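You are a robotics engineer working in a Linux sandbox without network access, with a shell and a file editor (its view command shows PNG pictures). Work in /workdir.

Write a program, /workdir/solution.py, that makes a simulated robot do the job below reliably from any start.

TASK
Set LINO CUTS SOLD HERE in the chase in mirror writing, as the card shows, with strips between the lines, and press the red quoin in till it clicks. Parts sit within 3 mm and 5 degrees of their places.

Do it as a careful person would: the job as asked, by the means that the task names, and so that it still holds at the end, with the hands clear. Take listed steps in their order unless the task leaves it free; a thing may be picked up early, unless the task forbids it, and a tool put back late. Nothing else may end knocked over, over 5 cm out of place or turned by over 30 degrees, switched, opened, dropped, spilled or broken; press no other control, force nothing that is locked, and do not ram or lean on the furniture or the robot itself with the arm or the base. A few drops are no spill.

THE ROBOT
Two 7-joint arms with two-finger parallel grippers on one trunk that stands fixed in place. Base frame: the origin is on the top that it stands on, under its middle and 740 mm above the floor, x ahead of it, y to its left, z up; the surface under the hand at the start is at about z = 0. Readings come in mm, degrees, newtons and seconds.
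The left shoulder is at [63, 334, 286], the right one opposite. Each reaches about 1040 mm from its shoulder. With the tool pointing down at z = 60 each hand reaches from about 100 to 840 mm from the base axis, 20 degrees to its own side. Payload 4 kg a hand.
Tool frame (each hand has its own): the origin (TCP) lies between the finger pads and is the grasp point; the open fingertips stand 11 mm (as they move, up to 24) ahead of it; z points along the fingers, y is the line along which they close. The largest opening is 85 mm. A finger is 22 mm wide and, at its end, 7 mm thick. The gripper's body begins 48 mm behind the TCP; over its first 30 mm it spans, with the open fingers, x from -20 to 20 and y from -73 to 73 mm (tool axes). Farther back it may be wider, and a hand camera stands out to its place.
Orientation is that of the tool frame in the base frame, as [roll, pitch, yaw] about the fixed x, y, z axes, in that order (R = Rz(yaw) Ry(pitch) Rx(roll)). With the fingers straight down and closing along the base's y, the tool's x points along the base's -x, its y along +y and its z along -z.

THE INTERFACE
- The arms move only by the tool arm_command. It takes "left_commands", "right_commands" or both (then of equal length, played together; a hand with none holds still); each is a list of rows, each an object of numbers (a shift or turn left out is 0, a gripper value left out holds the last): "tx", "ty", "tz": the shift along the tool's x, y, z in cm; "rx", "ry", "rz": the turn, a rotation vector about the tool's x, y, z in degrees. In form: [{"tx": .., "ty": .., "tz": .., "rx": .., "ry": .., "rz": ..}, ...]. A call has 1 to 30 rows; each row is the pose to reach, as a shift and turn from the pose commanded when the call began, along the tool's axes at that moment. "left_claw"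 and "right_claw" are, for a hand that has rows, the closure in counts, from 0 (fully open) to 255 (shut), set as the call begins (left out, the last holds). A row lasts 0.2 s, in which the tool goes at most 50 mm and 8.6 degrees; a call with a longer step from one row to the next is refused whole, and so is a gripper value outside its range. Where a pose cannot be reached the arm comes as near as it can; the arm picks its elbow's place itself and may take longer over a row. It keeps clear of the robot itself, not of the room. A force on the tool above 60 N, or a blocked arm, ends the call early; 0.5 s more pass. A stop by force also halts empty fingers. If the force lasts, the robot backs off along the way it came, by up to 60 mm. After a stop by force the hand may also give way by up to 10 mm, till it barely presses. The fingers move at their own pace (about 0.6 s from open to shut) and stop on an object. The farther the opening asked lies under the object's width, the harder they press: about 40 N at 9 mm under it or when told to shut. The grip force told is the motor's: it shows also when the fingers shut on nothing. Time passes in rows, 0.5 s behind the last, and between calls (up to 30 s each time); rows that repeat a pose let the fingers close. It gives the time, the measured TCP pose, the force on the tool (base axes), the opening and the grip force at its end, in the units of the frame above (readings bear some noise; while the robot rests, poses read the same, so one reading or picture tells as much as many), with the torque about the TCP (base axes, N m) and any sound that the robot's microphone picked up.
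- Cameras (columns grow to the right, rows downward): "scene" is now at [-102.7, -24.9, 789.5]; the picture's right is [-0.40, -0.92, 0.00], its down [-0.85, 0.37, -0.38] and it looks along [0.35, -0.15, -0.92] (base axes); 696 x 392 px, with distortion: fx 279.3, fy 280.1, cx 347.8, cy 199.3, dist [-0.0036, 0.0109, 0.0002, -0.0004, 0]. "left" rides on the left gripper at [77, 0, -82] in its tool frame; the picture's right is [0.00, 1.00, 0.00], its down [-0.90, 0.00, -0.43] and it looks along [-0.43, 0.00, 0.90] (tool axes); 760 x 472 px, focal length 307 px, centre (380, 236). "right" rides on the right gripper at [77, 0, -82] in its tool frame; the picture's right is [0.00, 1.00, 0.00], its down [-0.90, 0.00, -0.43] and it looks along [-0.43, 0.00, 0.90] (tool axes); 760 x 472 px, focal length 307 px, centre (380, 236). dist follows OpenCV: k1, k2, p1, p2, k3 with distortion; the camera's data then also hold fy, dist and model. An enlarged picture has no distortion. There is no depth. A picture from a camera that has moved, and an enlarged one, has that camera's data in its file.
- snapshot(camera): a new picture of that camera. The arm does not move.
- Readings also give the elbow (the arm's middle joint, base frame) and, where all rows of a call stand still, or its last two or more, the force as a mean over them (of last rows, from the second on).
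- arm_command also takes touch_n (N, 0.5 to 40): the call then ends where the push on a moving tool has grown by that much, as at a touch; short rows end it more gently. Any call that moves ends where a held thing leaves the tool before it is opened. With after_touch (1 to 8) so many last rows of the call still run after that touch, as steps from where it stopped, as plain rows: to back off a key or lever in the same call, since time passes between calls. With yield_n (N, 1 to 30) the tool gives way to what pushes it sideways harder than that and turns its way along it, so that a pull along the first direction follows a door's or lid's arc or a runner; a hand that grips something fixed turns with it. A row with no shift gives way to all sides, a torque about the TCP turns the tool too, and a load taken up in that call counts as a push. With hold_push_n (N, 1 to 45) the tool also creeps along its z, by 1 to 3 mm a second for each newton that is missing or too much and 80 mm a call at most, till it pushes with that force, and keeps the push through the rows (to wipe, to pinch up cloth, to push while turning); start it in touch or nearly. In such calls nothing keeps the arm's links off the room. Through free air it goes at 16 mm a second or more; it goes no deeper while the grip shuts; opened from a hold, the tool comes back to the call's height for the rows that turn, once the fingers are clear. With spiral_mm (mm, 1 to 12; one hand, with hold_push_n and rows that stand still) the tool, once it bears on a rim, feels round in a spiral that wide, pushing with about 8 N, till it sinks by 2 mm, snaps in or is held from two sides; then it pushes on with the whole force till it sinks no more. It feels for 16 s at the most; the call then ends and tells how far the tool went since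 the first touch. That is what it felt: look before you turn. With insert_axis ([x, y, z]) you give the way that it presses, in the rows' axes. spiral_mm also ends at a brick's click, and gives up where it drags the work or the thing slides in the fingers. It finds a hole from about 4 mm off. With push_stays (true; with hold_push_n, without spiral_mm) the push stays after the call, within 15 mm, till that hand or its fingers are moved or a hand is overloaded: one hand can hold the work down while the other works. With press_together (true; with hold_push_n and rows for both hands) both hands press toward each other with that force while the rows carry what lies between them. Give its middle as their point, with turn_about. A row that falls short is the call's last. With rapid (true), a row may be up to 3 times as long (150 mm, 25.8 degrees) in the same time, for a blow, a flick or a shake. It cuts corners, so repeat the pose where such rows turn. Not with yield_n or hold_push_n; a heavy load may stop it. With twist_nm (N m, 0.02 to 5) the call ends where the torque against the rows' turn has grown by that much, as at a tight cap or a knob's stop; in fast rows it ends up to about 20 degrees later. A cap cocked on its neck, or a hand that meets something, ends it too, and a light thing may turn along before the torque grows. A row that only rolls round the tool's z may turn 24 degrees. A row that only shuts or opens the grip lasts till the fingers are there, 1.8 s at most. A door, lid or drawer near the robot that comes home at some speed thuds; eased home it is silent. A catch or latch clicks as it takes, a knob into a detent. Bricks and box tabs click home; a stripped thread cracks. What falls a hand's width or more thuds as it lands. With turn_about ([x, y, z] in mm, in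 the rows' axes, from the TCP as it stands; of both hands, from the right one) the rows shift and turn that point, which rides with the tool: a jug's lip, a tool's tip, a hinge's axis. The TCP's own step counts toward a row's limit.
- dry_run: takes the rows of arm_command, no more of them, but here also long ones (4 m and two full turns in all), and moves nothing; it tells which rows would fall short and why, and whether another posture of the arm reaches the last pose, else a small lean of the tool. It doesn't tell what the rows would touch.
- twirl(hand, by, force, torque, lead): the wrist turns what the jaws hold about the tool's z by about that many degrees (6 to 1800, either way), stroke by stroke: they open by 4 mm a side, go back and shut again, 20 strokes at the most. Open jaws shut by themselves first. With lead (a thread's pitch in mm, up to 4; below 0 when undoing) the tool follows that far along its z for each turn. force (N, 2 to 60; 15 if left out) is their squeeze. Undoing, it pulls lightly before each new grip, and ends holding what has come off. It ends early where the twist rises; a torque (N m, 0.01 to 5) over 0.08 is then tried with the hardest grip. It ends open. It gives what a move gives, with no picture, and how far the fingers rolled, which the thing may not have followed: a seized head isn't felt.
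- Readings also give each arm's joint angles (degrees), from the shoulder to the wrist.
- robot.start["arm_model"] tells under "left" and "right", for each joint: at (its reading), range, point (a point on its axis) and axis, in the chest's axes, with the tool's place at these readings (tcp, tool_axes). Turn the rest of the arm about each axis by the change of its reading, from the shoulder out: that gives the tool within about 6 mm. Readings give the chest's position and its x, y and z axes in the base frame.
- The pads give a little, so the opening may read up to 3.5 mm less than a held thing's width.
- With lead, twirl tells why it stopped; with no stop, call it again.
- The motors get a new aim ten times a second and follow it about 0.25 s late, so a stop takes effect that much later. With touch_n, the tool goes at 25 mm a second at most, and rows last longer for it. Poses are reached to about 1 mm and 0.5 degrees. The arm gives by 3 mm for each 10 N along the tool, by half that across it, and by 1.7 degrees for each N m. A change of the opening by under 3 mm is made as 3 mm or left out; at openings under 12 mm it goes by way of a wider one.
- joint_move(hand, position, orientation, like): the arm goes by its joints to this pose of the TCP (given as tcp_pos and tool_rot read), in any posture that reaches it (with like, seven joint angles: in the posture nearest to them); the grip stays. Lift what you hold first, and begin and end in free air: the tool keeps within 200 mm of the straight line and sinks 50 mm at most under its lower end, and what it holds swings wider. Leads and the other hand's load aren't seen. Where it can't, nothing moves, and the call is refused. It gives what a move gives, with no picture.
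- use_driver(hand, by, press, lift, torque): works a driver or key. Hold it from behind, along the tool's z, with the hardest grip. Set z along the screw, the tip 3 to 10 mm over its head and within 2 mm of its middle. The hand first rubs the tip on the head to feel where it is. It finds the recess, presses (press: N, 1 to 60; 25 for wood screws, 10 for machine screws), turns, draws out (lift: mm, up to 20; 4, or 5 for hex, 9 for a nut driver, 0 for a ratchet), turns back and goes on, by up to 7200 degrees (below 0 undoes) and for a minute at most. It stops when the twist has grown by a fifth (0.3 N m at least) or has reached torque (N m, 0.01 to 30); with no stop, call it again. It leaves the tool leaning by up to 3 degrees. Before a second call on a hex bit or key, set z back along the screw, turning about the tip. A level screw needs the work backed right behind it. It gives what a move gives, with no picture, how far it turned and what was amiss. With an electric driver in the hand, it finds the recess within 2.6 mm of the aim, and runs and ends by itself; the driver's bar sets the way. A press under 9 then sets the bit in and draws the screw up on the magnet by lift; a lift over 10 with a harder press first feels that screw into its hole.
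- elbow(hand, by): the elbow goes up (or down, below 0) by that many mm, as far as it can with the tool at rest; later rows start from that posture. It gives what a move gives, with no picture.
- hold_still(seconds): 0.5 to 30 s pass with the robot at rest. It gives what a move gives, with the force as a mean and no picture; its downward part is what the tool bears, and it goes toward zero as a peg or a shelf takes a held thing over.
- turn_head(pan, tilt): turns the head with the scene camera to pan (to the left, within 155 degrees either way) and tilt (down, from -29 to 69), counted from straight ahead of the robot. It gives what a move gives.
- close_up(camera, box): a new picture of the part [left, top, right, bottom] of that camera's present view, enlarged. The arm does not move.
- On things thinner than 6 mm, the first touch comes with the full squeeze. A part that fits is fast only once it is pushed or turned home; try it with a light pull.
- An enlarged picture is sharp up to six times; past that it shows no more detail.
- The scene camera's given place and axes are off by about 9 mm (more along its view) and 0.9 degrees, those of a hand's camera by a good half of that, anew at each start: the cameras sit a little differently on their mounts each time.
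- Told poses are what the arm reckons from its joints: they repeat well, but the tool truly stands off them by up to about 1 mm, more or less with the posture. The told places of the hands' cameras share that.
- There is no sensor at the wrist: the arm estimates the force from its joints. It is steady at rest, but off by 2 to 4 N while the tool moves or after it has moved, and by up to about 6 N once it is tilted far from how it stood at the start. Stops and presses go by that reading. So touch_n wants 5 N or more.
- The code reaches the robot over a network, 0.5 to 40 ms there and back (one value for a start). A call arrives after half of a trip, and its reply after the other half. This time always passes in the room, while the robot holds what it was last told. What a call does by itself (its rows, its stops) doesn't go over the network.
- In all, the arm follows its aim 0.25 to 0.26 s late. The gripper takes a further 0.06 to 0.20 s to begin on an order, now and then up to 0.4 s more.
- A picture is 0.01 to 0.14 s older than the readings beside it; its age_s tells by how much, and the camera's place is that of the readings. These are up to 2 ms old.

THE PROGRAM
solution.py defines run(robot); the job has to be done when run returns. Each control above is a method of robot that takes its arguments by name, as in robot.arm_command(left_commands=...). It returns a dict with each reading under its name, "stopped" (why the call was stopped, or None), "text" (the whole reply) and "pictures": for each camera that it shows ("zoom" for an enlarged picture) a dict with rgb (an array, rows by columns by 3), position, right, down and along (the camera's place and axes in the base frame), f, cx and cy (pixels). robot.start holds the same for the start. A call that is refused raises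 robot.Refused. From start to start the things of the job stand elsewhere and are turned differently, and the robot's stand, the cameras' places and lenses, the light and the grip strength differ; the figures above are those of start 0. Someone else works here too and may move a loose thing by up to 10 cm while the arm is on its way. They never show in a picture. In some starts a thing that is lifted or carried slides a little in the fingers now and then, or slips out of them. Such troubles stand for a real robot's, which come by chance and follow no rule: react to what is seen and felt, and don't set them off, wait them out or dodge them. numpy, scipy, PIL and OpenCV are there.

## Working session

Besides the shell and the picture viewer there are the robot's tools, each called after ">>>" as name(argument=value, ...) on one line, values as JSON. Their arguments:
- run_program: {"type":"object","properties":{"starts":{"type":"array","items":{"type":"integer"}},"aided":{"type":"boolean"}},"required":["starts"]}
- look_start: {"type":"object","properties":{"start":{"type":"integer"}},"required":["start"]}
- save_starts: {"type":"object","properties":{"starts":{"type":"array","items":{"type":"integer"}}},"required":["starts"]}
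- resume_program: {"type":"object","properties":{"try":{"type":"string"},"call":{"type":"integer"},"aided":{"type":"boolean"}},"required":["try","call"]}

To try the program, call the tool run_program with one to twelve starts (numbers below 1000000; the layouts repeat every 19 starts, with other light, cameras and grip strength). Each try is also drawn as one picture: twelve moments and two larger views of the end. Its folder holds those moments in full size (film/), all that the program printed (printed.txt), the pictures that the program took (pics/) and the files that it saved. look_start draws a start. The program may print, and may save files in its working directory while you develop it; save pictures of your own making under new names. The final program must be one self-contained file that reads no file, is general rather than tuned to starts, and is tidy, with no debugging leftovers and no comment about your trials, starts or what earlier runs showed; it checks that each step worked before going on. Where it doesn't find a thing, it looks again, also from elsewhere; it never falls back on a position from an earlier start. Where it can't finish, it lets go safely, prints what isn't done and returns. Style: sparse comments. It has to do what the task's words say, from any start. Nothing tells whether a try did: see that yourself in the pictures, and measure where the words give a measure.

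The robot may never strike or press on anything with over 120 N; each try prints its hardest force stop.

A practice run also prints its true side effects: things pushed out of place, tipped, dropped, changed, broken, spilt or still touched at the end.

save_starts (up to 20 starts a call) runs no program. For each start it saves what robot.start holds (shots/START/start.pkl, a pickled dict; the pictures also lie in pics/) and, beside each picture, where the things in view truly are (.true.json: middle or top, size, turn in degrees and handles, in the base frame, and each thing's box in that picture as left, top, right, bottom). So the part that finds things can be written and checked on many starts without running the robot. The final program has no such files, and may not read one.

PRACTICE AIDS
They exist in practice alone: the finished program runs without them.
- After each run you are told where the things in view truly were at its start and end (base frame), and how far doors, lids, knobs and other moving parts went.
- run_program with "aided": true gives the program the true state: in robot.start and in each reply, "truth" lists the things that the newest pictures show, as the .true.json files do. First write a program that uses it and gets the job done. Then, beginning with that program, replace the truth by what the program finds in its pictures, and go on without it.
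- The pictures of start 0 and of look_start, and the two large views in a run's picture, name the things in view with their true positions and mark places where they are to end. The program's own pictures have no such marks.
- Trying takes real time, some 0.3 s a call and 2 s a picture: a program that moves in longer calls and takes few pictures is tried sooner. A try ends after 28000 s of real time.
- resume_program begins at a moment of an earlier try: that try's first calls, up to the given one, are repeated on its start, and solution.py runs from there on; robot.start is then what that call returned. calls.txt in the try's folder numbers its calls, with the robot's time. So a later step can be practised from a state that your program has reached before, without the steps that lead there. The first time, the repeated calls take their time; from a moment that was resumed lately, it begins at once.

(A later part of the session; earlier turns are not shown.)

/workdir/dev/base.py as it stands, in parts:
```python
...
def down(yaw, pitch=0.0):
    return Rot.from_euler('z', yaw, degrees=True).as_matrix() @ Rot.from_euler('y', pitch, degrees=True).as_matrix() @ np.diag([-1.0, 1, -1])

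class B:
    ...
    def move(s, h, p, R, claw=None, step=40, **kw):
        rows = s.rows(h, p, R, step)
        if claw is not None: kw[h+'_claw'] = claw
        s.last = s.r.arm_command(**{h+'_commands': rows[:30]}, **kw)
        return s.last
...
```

>>> run_program(starts=[6], aided=true)

```text
start 6: the program ran to its end; ended at 12 s after 16 calls; force stops 0; side effects: none; picture: runs/003_start6/film.png
truly, at the start (base frame, mm): type chase middle [326.0, 126.0, 9.0], turned -80.0 degrees; letter l block middle [199.0, -295.0, 12.0], turned 135.0 degrees; letter i block middle [146.0, -92.0, 12.0], turned -107.0 degrees; letter n block middle [381.0, 481.0, 12.0], turned 161.0 degrees; letter o block middle [297.0, -207.0, 12.0], turned 112.0 degrees; spacing strip middle [392.0, 270.0, 6.0], turned -150.0 degrees; letter c block middle [277.0, 374.0, 12.0], turned -151.0 degrees; letter u block middle [424.0, 365.0, 12.0], turned 12.0 degrees; letter t block middle [134.0, -15.0, 12.0], turned -172.0 degrees; letter s block middle [496.0, 450.0, 12.0], turned 18.0 degrees; spacing strip middle [373.0, 379.0, 6.0], turned -81.0 degrees; letter s block middle [197.0, 299.0, 12.0], turned -95.0 degrees; letter o block middle [372.0, -298.0, 12.0], turned 4.0 degrees; letter l block middle [429.0, -142.0, 12.0], turned -169.0 degrees; letter d block middle [269.0, -136.0, 12.0], turned -37.0 degrees; spacing strip middle [284.0, -44.0, 6.0], turned -17.0 degrees
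truly, at the end (base frame, mm): type chase middle [326.0, 126.0, 9.0], turned -80.0 degrees; letter l block middle [199.0, -295.0, 12.0], turned 135.0 degrees; letter i block middle [146.0, -92.0, 12.0], turned -107.0 degrees; letter n block middle [381.0, 481.0, 12.0], turned 161.0 degrees; letter o block middle [297.0, -207.0, 12.0], turned 112.0 degrees; spacing strip middle [392.0, 270.0, 6.0], turned -150.0 degrees; letter c block middle [277.0, 374.0, 12.0], turned -151.0 degrees; letter u block middle [424.0, 365.0, 12.0], turned 12.0 degrees; letter t block middle [134.0, -15.0, 12.0], turned -172.0 degrees; letter s block middle [496.0, 450.0, 12.0], turned 18.0 degrees; spacing strip middle [373.0, 379.0, 6.0], turned -81.0 degrees; letter s block middle [197.0, 299.0, 12.0], turned -95.0 degrees; letter o block middle [372.0, -298.0, 12.0], turned 4.0 degrees; letter l block middle [429.0, -142.0, 12.0], turned -169.0 degrees; letter d block middle [269.0, -136.0, 12.0], turned -37.0 degrees; spacing strip middle [284.0, -44.0, 6.0], turned -17.0 degrees
degrees; another posture of the arm reaches the last pose)", 'right hand would fall short': "row 1, 2 (row 1: the arm would meet the robot's body; short by 23.0 mm and 0.0 degrees; another posture of the arm reaches the last pose)", 'truth': [{'name': 'type chase', 'centre': [326.0, 126.0, 9.0], 'size': [129.0, 252.0, 18.0], 'yaw': -80.0, 'tilt': 0, 'foot_top_z': [0.0, 18.0]}, {'name': 'letter l block', 'centre': [199.0, -295.0, 12.0], 'size': [24.0, 30.0, 23.0], 'yaw': 135.0, 'tilt': 0, 'foot_top_z': [0.0, 23.0]}, {'name': 'letter i block', 'centre': [146.0, -92.0, 12.0], 'size': [16.0, 30.0, 23.0], 'yaw': -107.0, 'tilt': 0, 'foot_top_z': [0.0, 23.0]}, {'name': 'letter n block', 'centre': [381.0, 481.0, 12.0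], 'size': [32.0, 30.0, 23.0], 'yaw': 161.0, 'tilt': 0, 'foot_top_z': [0.0, 23.0]}, {'name': 'letter o block', 'centre': [297.0, -207.0, 12.0], 'size': [28.0, 30.0, 23.0], 'yaw': 112.0, 'tilt': 0, 'foot_top_z': [0.0, 23.0]}, {'name': 'spacing strip', 'centre': [392.0, 270.0, 6.0], 'size': [100.0, 16.0, 12.0], 'yaw': -150.0, 'tilt': 0, 'foot_top_z': [0.0, 12.0]}, {'name': 'letter c block', 'centre': [277.0, 374.0, 12.0], 'size': [25.0, 30.0, 23.0], 'yaw': -151.0, 'tilt': 0, 'foot_top_z': [0.0, 23.0]}, {'name': 'letter u block', 'centre': [424.0, 365.0, 12.0], 'size': [28.0, 30.0, 23.0], 'yaw': 12.0, 'tilt': 0, 'foot_top_z': [0.0, 23.0]}, {'name': 'letter t block', 'centre': [134.0, -15.0, 12.0], 'size': [25.0, 30.0, 23.0], 'yaw': -172.0, 'tilt': 0, 'foot_top_z': [0.0, 23.0]}, {'name': 'letter s block', 'centre': [496.0, 450.0, 12.0], 'size': [22.0, 30.0, 23.0], 'yaw': 18.0, 'tilt': 0, 'foot_top_z': [0.0, 23.0]}, {'name': 'spacing strip', 'centre': [373.0, 379.0, 6.0], 'size': [100.0, 16.0, 12.0], 'yaw': -81.0, 'tilt': 0, 'foot_top_z': [0.0, 12.0]}, {'name': 'letter s block', 'centre': [197.0, 299.0, 12.0], 'size': [22.0, 30.0, 23.0], 'yaw': -95.0, 'tilt': 0, 'foot_top_z': [0.0, 23.0]}, {'name': 'letter o block', 'centre': [372.0, -298.0, 12.0], 'size': [28.0, 30.0, 23.0], 'yaw': 4.0, 'tilt': 0, 'foot_top_z': [0.0, 23.0]}, {'name': 'letter l block', 'centre': [429.0, -142.0, 12.0], 'size': [24.0, 30.0, 23.0], 'yaw': -169.0, 'tilt': 0, 'foot_top_z': [0.0, 23.0]}, {'name': 'letter d block', 'centre': [269.0, -136.0, 12.0], 'size': [26.0, 30.0, 23.0], 'yaw': -37.0, 'tilt': 0, 'foot_top_z': [0.0, 23.0]}, {'name': 'spacing strip', 'centre': [284.0, -44.0, 6.0], 'size': [100.0, 16.0, 12.0], 'yaw': -17.0, 'tilt': 0, 'foot_top_z': [0.0, 12.0]}], 'pictures': {}}
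```

```bash
cd /workdir/runs/003_start6; ls . pics film; cat calls.txt | cut -c1-200; python3 - <<'EOF'
import re
for l in open('printed.txt').read().split('\n')[1:]:
    l=re.sub(r"'truth': \[.*\}\]","",l)
    print(l[:1700]); print()
EOF
```

```text
.:
calls.txt
film
film.png
pics
printed.txt
solution.py

film:
00_0s.png
01_0s.png
02_5s.png
03_5s.png
04_5s.png
05_5s.png
06_12s.png
07_12s.png
08_12s.png
09_12s.png
10_12s.png
11_12s.png

pics:
000_left.json
000_left.png
000_right.json
000_right.png
000_scene.json
000_scene.png
002_left.json
002_left.png
005_zoom.json
005_zoom.png
006_zoom.json
006_zoom.png
007_zoom.json
007_zoom.png
008_zoom.json
008_zoom.png
010_left.json
010_left.png
012_left.json
012_left.png
013_zoom.json
013_zoom.png
016_right.json
016_right.png
1 1.2 s arm_command
2 1.2 s snapshot
3 5.1 s arm_command
4 5.1 s close_up
5 5.2 s close_up
6 5.2 s close_up
7 5.3 s close_up
8 7.4 s arm_command
9 7.5 s snapshot
10 9.5 s arm_command
11 9.5 s snapshot
12 9.6 s close_up
13 11.5 s arm_command
14 11.5 s snapshot
15 11.6 s dry_run
16 11.6 s dry_run
['Refused', 'start']

{'stopped': None, 'text': "clock: 1.2\nleft_tcp_pos: [399.1, 130.7, 200.0]\nleft_tool_rot: [-179.9, 0.1, -180.0]\nleft_contact_force: [-1.5, -0.9, 0.7]\nleft_torque: [0.33, 0.06, -0.02]\nleft_finger_gap: 85.2\nleft_gripper_force: 0.1\nleft_joint angles: [15.2, 19.7, -19.7, 105.1, 7.8, 56.3, 141.9]\nleft_elbow: [196.9, 298.9, 683.0]\nright_tcp_pos: [464.9, -390.2, 309.9]\nright_tool_rot: [-179.9, 0.0, -179.9]\nright_contact_force: [0.0, 0.0, 0.0]\nright_torque: [0.0, 0.0, 0.0]\nright_finger_gap: 85.2\nright_gripper_force: 0.0\nright_joint angles: [39.3, 23.4, 69.9, 91.0, -22.1, 81.2, -147.3]\nright_elbow: [200.1, -227.8, 669.9]\nleft joints allow a turn about the tool's z of: [90.0, -360.0]\nchest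 position: [-0.0, 0.0, 285.8]\nchest axes: [[1.0, 0.0, 0.0], [0.0, 1.0, 0.0], [0.0, 0.0, 1.0]]\nhead pan, tilt: [11.2, 58.6]", 'clock': 1.2, 'left_tcp_pos': [399.1, 130.7, 200.0], 'left_tool_rot': [-179.9, 0.1, -180.0], 'left_contact_force': [-1.5, -0.9, 0.7], 'left_torque': [0.33, 0.06, -0.02], 'left_finger_gap': 85.2, 'left_gripper_force': 0.1, 'left_joint angles': [15.2, 19.7, -19.7, 105.1, 7.8, 56.3, 141.9], 'left_elbow': [196.9, 298.9, 683.0], 'right_tcp_pos': [464.9, -390.2, 309.9], 'right_tool_rot': [-179.9, 0.0, -179.9], 'right_contact_force': [0.0, 0.0, 0.0], 'right_torque': [0.0, 0.0, 0.0], 'right_finger_gap': 85.2, 'right_gripper_force': 0.0, 'right_joint angles': [39.3, 23.4, 69.9, 91.0, -22.1, 81.2, -147.3], 'right_elbow': [200.1, -227.8, 669.9], "left joints allow a turn about the tool's z of": [90.0, -360.0], 'chest position': [-0.0, 0.0, 285.8], 'chest axes': [[1.0, 0.0, 0.0], [0.0, 1.0, 0.0], [0.0, 0.0, 1.0]], 'head pan, tilt': [11.2, 58.6], , 'pictures': {}}

0.5831069946289062

{'stopped': None, 'text': 'taken', 'taken': '', , 'pictures': {'left': ((472, 760, 3), 306.8)}}

0.508582353591919

{'stopped': None, 'text': '3.00 times; it has an f, cx and cy of its own', '3.00 times; it has an f, cx and cy of its own': '', , 'pictures': {'zoom': ((390, 696, 3), 985.7)}}

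0.5682346820831299

{'stopped': None, 'text': 'right hand would fall short: row 2 (row 2: joint 7 at its end (1 is at the shoulder); short by 226.0 mm and 0.0 degrees; no clear posture reaches the last pose from here)', 'right hand would fall short': 'row 2 (row 2: joint 7 at its end (1 is at the shoulder); short by 226.0 mm and 0.0 degrees; no clear posture reaches the last pose from here)', , 'pictures': {}}

{'stopped': None, 'text': "right hand would fall short: row 1, 2 (row 1: the arm would meet the robot's body; short by 23.0 mm and 0.0 degrees; another posture of the arm reaches the last pose)", 'right hand would fall short': "row 1, 2 (row 1: the arm would meet the robot's body; short by 23.0 mm and 0.0 degrees; another posture of the arm reaches the last pose)", , 'pictures': {}}
```

View /workdir/runs/003_start6/pics/005_zoom.png

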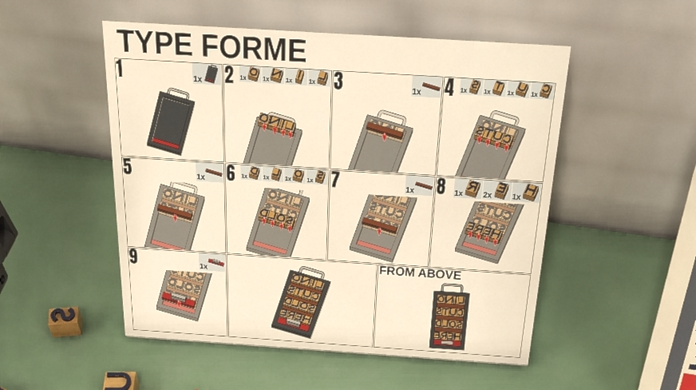

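View /workdir/runs/003_start6/pics/006_zoom.png

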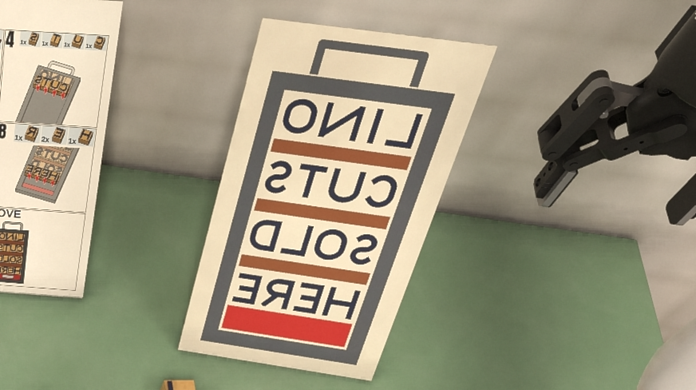

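View /workdir/runs/003_start6/pics/007_zoom.png

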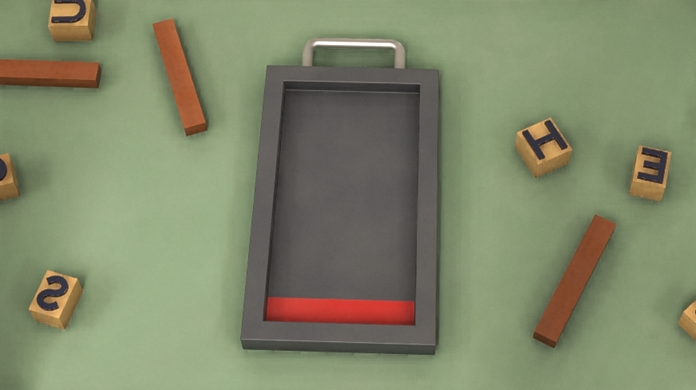

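View /workdir/runs/003_start6/pics/008_zoom.png

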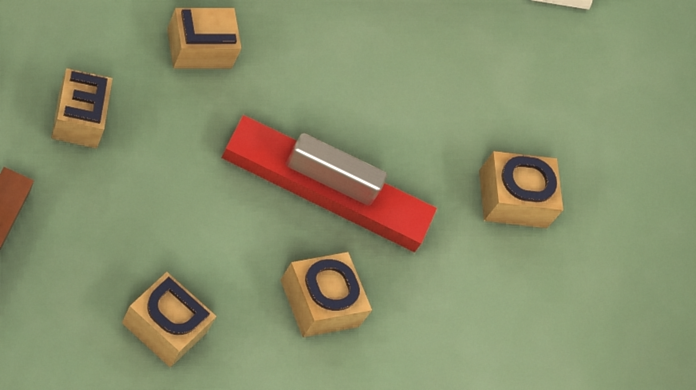

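View /workdir/runs/003_start6/pics/012_left.png

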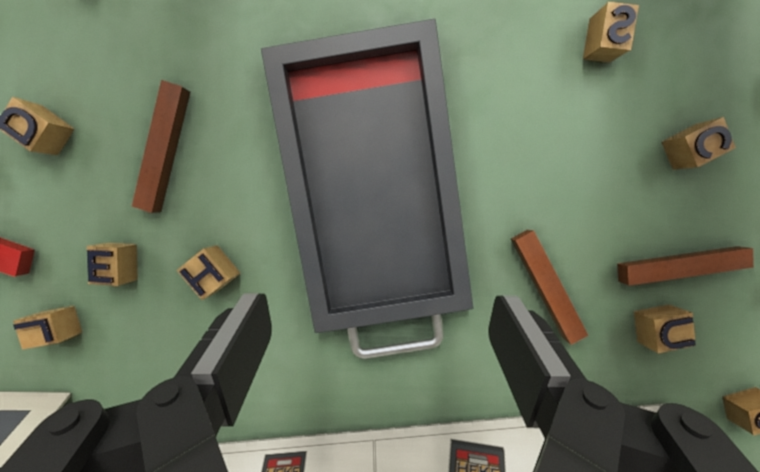

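View /workdir/runs/003_start6/pics/016_right.png

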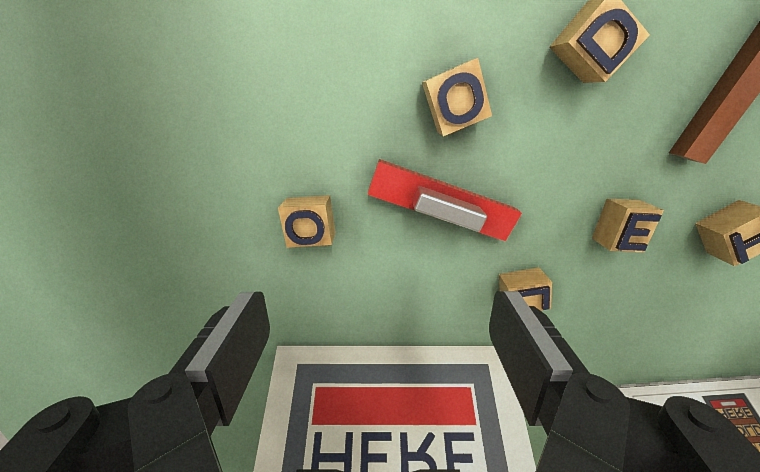

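```bash
cd /workdir; cat >> dev/base.py <<'EOF'
import pickle
def proj(pic, P):
    d = np.atleast_2d(P) - pic['position']
    z = d @ pic['along']
    return np.c_[pic['f']*(d @ pic['right'])/z + pic['cx'], pic['f']*(d @ pic['down'])/z + pic['cy']]
CAM=np.array([77.,0,-82]); 
def campose(target, yaw, pitch, dist):
    R = down(yaw, pitch)
    al = R @ np.array([-0.431,0,0.902])
    return np.array(target) - dist*al - R @ CAM, R
LOG=[]
def keep(tag, b, h, pic):
    LOG.append(dict(tag=tag, hand=h, pos=b.last[h+'_tcp_pos'], rot=b.last[h+'_tool_rot'], q=b.last[h+'_joint angles'], gap=b.last[h+'_finger_gap'], pic=pic))
def snap(b,h,tag):
    p=b.r.snapshot(camera=h)['pictures'][h]; keep(tag,b,h,p); return p
def zoom(b,h,tag,box):
    p=b.r.close_up(camera=h,box=[int(v) for v in box])['pictures']['zoom']; keep(tag,b,h,p); return p
def dump():
    pickle.dump(LOG,open('log.pkl','wb'))
EOF
cat dev/base.py > solution.py; cat >> solution.py <<'EOF'
def run(robot):
    b = B(robot)
    def go(h,p,R,claw=None):
        b.move(h,p,R,claw); b.move(h,p,R)
        print(h,np.round(p,1),b.last[h+'_tcp_pos'],b.last[h+'_tool_rot'],b.last[h+'_joint angles'],b.last['stopped'],b.last[h+'_finger_gap'])
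    go('right',[400,-450,250],down(0))
    go('left',[420,130,230],down(0,-20))
    snap(b,'left','sheet')
    for box in ([250,60,440,180],[380,60,570,180],[270,150,490,290]):
        zoom(b,'left','sheetz',box)
    C=np.array([310,123,10.])
    for yaw,pitch,dist in [(10,0,260),(10,25,240),(100,0,220),(-80,0,220),(-80,20,300),(-170,0,260),(10,0,190)]:
        p,R=campose(C,yaw,pitch,dist)
        go('left',p,R)
        snap(b,'left','chase')
        zoom(b,'left','chasez',[190,100,570,336])
    for name,(x,y) in dict(n=(381,481),c=(277,374),u=(424,365),s=(197,299),strip=(373,379)).items():
        p,R=campose([x,y,23],0,25.5,170)
        go('left',p,R)
        zoom(b,'left',name,[380-80,236-50,380+80,236+50] if name!='strip' else [260,160,500,310])
    go('left',[350,450,250],down(0))
    for name,(x,y) in dict(l=(199,-295),i=(146,-92),t=(134,-15),o=(297,-207),d=(269,-136),e=(388,-80),h=(398,-8)).items():
        p,R=campose([x,y,23],0,25.5,170)
        go('right',p+[0,0,0],R)
        zoom(b,'right',name,[380-80,236-50,380+80,236+50])
    for yaw,pitch,dist in [(0,25.5,190),(60,0,190),(-30,-15,190),(-120,0,190)]:
        p,R=campose([365,-203,15],yaw,pitch,dist)
        go('right',p,R)
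        zoom(b,'right','quoin',[230,140,530,330])
    go('right',[300,-400,150],down(0))
    for claw in (0,60,100,130,160,190,220,255):
        go('right',[300,-400,150],down(0),claw)
        snap(b,'right','fingers%d'%claw)
    dump()
EOF
```

```text
(no output)
```

>>> run_program(starts=[6])

```text
start 6: the program ran to its end; ended at 92 s after 112 calls; force stops 0; side effects: none; picture: runs/004_start6/film.png
truly, at the start (base frame, mm): type chase middle [326.0, 126.0, 9.0], turned -80.0 degrees; letter l block middle [199.0, -295.0, 12.0], turned 135.0 degrees; letter i block middle [146.0, -92.0, 12.0], turned -107.0 degrees; letter n block middle [381.0, 481.0, 12.0], turned 161.0 degrees; letter o block middle [297.0, -207.0, 12.0], turned 112.0 degrees; spacing strip middle [392.0, 270.0, 6.0], turned -150.0 degrees; letter c block middle [277.0, 374.0, 12.0], turned -151.0 degrees; letter u block middle [424.0, 365.0, 12.0], turned 12.0 degrees; letter t block middle [134.0, -15.0, 12.0], turned -172.0 degrees; letter s block middle [496.0, 450.0, 12.0], turned 18.0 degrees; spacing strip middle [373.0, 379.0, 6.0], turned -81.0 degrees; letter s block middle [197.0, 299.0, 12.0], turned -95.0 degrees; letter o block middle [372.0, -298.0, 12.0], turned 4.0 degrees; letter l block middle [429.0, -142.0, 12.0], turned -169.0 degrees; letter d block middle [269.0, -136.0, 12.0], turned -37.0 degrees; spacing strip middle [284.0, -44.0, 6.0], turned -17.0 degrees
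truly, at the end (base frame, mm): type chase middle [326.0, 126.0, 9.0], turned -80.0 degrees; letter l block middle [199.0, -295.0, 12.0], turned 135.0 degrees; letter i block middle [146.0, -92.0, 12.0], turned -107.0 degrees; letter n block middle [381.0, 481.0, 12.0], turned 161.0 degrees; letter o block middle [297.0, -207.0, 12.0], turned 112.0 degrees; spacing strip middle [392.0, 270.0, 6.0], turned -150.0 degrees; letter c block middle [277.0, 374.0, 12.0], turned -151.0 degrees; letter u block middle [424.0, 365.0, 12.0], turned 12.0 degrees; letter t block middle [134.0, -15.0, 12.0], turned -172.0 degrees; letter s block middle [496.0, 450.0, 12.0], turned 18.0 degrees; spacing strip middle [373.0, 379.0, 6.0], turned -81.0 degrees; letter s block middle [197.0, 299.0, 12.0], turned -95.0 degrees; letter o block middle [372.0, -298.0, 12.0], turned 4.0 degrees; letter l block middle [429.0, -142.0, 12.0], turned -169.0 degrees; letter d block middle [269.0, -136.0, 12.0], turned -37.0 degrees; spacing strip middle [284.0, -44.0, 6.0], turned -17.0 degrees
, 85.8] [179.7, -25.5, -179.8] [46.5, 38.2, 57.0, 132.5, -31.9, 57.5, -143.3] None 85.2
right [180.1 -92.   85.8] [180.4, -91.8, 86.0] [-180.0, -25.5, -179.9] [83.0, 42.1, 58.3, 125.5, -48.9, 69.2, -170.3] None 85.2
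right [168.1 -15.   85.8] [168.0, -15.9, 85.9] [179.8, -25.5, 179.8] [95.0, 52.2, 68.4, 117.0, -58.4, 82.9, -175.1] None 85.2
right [ 331.1 -207.    85.8] [331.1, -206.4, 85.3] [-179.7, -25.5, -179.9] [58.6, 54.9, 68.7, 111.6, -44.8, 81.4, -146.7] None 85.2
right [ 303.1 -136.    85.8] [303.9, -136.4, 85.8] [179.7, -25.6, 179.7] [68.2, 54.8, 68.7, 111.5, -49.0, 83.9, -155.3] None 85.2
right [422.1 -80.   85.8] [422.3, -80.0, 86.1] [179.8, -25.2, 179.9] [57.8, 62.1, 63.6, 83.6, -51.9, 94.8, -167.6] None 85.2
right [432.1  -8.   85.8] [432.2, -8.4, 85.3] [-179.9, -25.8, 179.9] [61.2, 69.5, 70.7, 71.6, -62.0, 105.1, -175.6] None 85.2
right [ 399.1 -203.    97.8] [399.2, -203.3, 97.2] [179.8, -25.5, 180.0] [54.3, 63.2, 75.6, 97.8, -49.5, 94.7, -145.3] None 85.2
right [ 362.6 -207.2  104.4] [362.5, -207.3, 104.7] [-179.8, -0.1, -119.9] [73.2, 41.3, 76.8, 127.0, -51.5, 54.9, -84.7] None 85.2
right [ 340.9 -189.1  100.1] [341.6, -189.0, 100.6] [179.8, 14.7, 149.8] [95.5, 60.3, 98.8, 136.1, -65.8, 60.1, -169.8] None 85.2
right [ 367.4 -198.8  104.4] [347.5, -193.5, 101.4] [177.3, 10.6, 124.6] [75.1, 98.7, 133.8, 131.9, -68.7, 117.3, -175.3] None 85.2
right [ 300 -400  150] [300.6, -399.7, 150.3] [-179.9, -0.1, 179.7] [48.5, 47.5, 107.8, 135.4, -47.8, 71.1, -93.8] None 85.2
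right [ 300 -400  150] [300.4, -400.3, 150.0] [-179.9, -0.1, 179.7] [48.3, 47.4, 107.7, 135.4, -47.7, 71.0, -93.7] None 85.2
right [ 300 -400  150] [299.2, -400.3, 149.8] [-179.9, -0.1, -179.8] [48.4, 47.2, 107.8, 135.6, -47.6, 70.7, -93.1] None 65.2
right [ 300 -400  150] [300.0, -399.9, 150.2] [179.7, 0.1, -179.9] [48.1, 47.0, 107.6, 135.5, -47.7, 70.9, -93.1] None 52.0
right [ 300 -400  150] [300.3, -399.7, 150.5] [-179.6, -0.3, -179.9] [48.8, 47.6, 107.8, 135.3, -47.6, 71.0, -93.8] None 42.0
right [ 300 -400  150] [300.3, -399.8, 150.6] [179.8, 0.1, -179.9] [48.2, 47.0, 107.7, 135.5, -47.7, 70.9, -93.1] None 32.0
right [ 300 -400  150] [299.8, -400.5, 150.1] [179.9, -0.4, -179.9] [47.9, 47.2, 107.3, 135.2, -47.5, 71.0, -93.4] None 22.0
right [ 300 -400  150] [300.4, -399.3, 150.0] [179.8, 0.1, 179.6] [48.2, 47.2, 107.6, 135.5, -47.9, 71.0, -93.6] None 11.2
right [ 300 -400  150] [300.0, -400.2, 150.1] [-179.6, -0.3, -179.9] [48.6, 47.5, 107.7, 135.4, -47.6, 70.8, -93.6] None 0.0
```

```bash
cd /workdir/runs/004_start6; ls; head -20 printed.txt | cut -c1-170; python3 - <<'EOF'
import pickle,cv2,numpy as np
L=pickle.load(open('log.pkl','rb'))
for i,l in enumerate(L): print(i,l['tag'],l['pic']['rgb'].shape,l['pic']['f'],l['pic']['cx'],l['pic']['cy'],end=' | ')
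def sheet(idx,name,cols,s=1.0):
    ims=[cv2.resize(L[i]['pic']['rgb'][:,:,::-1],None,fx=s,fy=s,interpolation=cv2.INTER_AREA) for i in idx]
    H=max(i.shape[0] for i in ims);W=max(i.shape[1] for i in ims)
    ims=[np.pad(i,((0,H-i.shape[0]),(0,W-i.shape[1]),(0,0))) for i in ims]
    while len(ims)%cols: ims.append(ims[0]*0)
    cv2.imwrite('/workdir/pics/'+name,np.vstack([np.hstack(ims[k:k+cols]) for k in range(0,len(ims),cols)]))
sheet([0,1,2,3],'a.png',2)
sheet([i for i,l in enumerate(L) if len(l['tag'])==1 or l['tag']=='strip'],'b.png',3,0.65)
sheet([i for i,l in enumerate(L) if l['tag']=='quoin'],'c.png',2)
sheet([i for i,l in enumerate(L) if l['tag']=='chasez'][:4],'d.png',2)
EOF
```

```text
calls.txt
film
film.png
log.pkl
pics
printed.txt
solution.py
right [ 400 -450  250] [399.3, -450.3, 249.2] [-179.9, 0.0, -179.9] [34.8, 19.2, 71.3, 107.4, -19.7, 67.4, -136.6] None 85.2
left [420 130 230] [420.5, 129.4, 229.9] [179.8, 19.6, 179.9] [24.4, 10.1, -15.7, 115.1, 22.9, 42.2, 125.2] None 85.2
left [275.5 116.9 162.5] [275.3, 116.8, 163.1] [180.0, 0.2, -169.9] [26.3, 12.8, -21.5, 123.8, 6.9, 44.4, 117.7] None 85.2
left [342.4 128.7 143.1] [341.9, 128.6, 143.4] [179.7, -24.9, -169.9] [10.2, 33.8, -19.8, 101.6, -4.5, 66.1, 143.8] None 85.2
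left [313.1 105.5 126.4] [312.7, 105.0, 125.8] [-179.9, 0.0, -80.0] [47.6, 19.7, 7.7, 121.9, -4.0, 38.5, 42.8] None 85.2
left [306.9 140.5 126.4] [306.7, 140.8, 126.1] [-180.0, 0.1, 99.9] [80.2, 23.5, 56.2, 127.8, -29.5, 42.5, -103.6] None 85.2
left [312.7 107.9 205.1] [313.1, 108.2, 204.9] [-179.5, -20.1, 99.8] [90.5, 33.2, 61.9, 102.4, -14.2, 75.2, -124.0] None 85.2
left [344.5 129.1 162.5] [344.9, 129.5, 162.0] [-179.8, -0.1, 10.3] [62.0, 18.3, 34.1, 117.8, -13.4, 47.8, -30.5] None 85.2
left [305.2 122.2  99.4] [305.3, 122.0, 99.0] [-179.8, 0.1, -170.1] [92.1, 44.0, 79.6, 128.4, -54.9, 56.8, -168.7] None 85.2
left [415.1 481.   85.8] [415.4, 480.9, 86.5] [179.9, -25.3, -179.6] [16.9, 58.5, 63.3, 93.3, -34.3, 79.3, -125.9] None 85.2
left [311.1 374.   85.8] [311.2, 374.6, 85.2] [-179.9, -25.4, 179.9] [35.6, 50.2, 66.4, 118.6, -34.9, 68.3, -127.4] None 85.2
left [458.1 365.   85.8] [458.1, 365.0, 86.2] [180.0, -25.3, 179.9] [28.2, 59.1, 61.3, 88.7, -37.6, 85.1, -139.4] None 85.2
left [231.1 299.   85.8] [231.7, 299.9, 85.0] [-179.9, -25.8, 179.9] [51.5, 45.1, 68.7, 133.0, -37.2, 63.3, -132.7] None 85.2
left [407.1 379.   85.8] [406.9, 378.9, 85.4] [179.9, -25.5, 179.9] [30.0, 56.1, 62.8, 99.4, -36.0, 79.0, -134.3] None 85.2
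left [350 450 250] [351.0, 449.9, 250.4] [-179.9, 0.2, -179.7] [49.3, 20.4, 93.4, 114.4, -22.2, 68.3, -127.4] None 85.2
right [ 233.1 -295.    85.8] [234.1, -294.3, 85.8] [179.7, -25.5, -179.8] [46.5, 38.2, 57.0, 132.5, -31.9, 57.5, -143.3] None 85.2
right [180.1 -92.   85.8] [180.4, -91.8, 86.0] [-180.0, -25.5, -179.9] [83.0, 42.1, 58.3, 125.5, -48.9, 69.2, -170.3] None 85.2
right [168.1 -15.   85.8] [168.0, -15.9, 85.9] [179.8, -25.5, 179.8] [95.0, 52.2, 68.4, 117.0, -58.4, 82.9, -175.1] None 85.2
right [ 331.1 -207.    85.8] [331.1, -206.4, 85.3] [-179.7, -25.5, -179.9] [58.6, 54.9, 68.7, 111.6, -44.8, 81.4, -146.7] None 85.2
right [ 303.1 -136.    85.8] [303.9, -136.4, 85.8] [179.7, -25.6, 179.7] [68.2, 54.8, 68.7, 111.5, -49.0, 83.9, -155.3] None 85.2
0 sheet (472, 760, 3) 306.8 380.0 236.0 | 1 sheetz (472, 760, 3) 1206.8 517.7 692.3 | 2 sheetz (472, 760, 3) 1206.8 6.3 692.3 | 3 sheetz (472, 760, 3) 1034.4 380.0 289.9 | 4 chase (472, 760, 3) 306.8 380.0 236.0 | 5 chasez (472, 760, 3) 613.6 380.0 272.0 | 6 chase (472, 760, 3) 306.8 380.0 236.0 | 7 chasez (472, 760, 3) 613.6 380.0 272.0 | 8 chase (472, 760, 3) 306.8 380.0 236.0 | 9 chasez (472, 760, 3) 613.6 380.0 272.0 | 10 chase (472, 760, 3) 306.8 380.0 236.0 | 11 chasez (472, 760, 3) 613.6 380.0 272.0 | 12 chase (472, 760, 3) 306.8 380.0 236.0 | 13 chasez (472, 760, 3) 613.6 380.0 272.0 | 14 chase (472, 760, 3) 306.8 380.0 236.0 | 15 chasez (472, 760, 3) 613.6 380.0 272.0 | 16 chase (472, 760, 3) 306.8 380.0 236.0 | 17 chasez (472, 760, 3) 613.6 380.0 272.0 | 18 n (472, 760, 3) 1448.2 380.0 236.0 | 19 c (472, 760, 3) 1448.2 380.0 236.0 | 20 u (472, 760, 3) 1448.2 380.0 236.0 | 21 s (472, 760, 3) 1448.2 380.0 236.0 | 22 strip (472, 760, 3) 965.5 380.0 239.1 | 23 l (472, 760, 3) 1448.2 380.0 236.0 | 24 i (472, 760,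 3) 1448.2 380.0 236.0 | 25 t (472, 760, 3) 1448.2 380.0 236.0 | 26 o (472, 760, 3) 1448.2 380.0 236.0 | 27 d (472, 760, 3) 1448.2 380.0 236.0 | 28 e (472, 760, 3) 1448.2 380.0 236.0 | 29 h (472, 760, 3) 1448.2 380.0 236.0 | 30 quoin (472, 760, 3) 762.2 380.0 238.5 | 31 quoin (472, 760, 3) 762.2 380.0 238.5 | 32 quoin (472, 760, 3) 762.2 380.0 238.5 | 33 quoin (472, 760, 3) 762.2 380.0 238.5 | 34 fingers0 (472, 760, 3) 306.8 380.0 236.0 | 35 fingers60 (472, 760, 3) 306.8 380.0 236.0 | 36 fingers100 (472, 760, 3) 306.8 380.0 236.0 | 37 fingers130 (472, 760, 3) 306.8 380.0 236.0 | 38 fingers160 (472, 760, 3) 306.8 380.0 236.0 | 39 fingers190 (472, 760, 3) 306.8 380.0 236.0 | 40 fingers220 (472, 760, 3) 306.8 380.0 236.0 | 41 fingers255 (472, 760, 3) 306.8 380.0 236.0 | 
```

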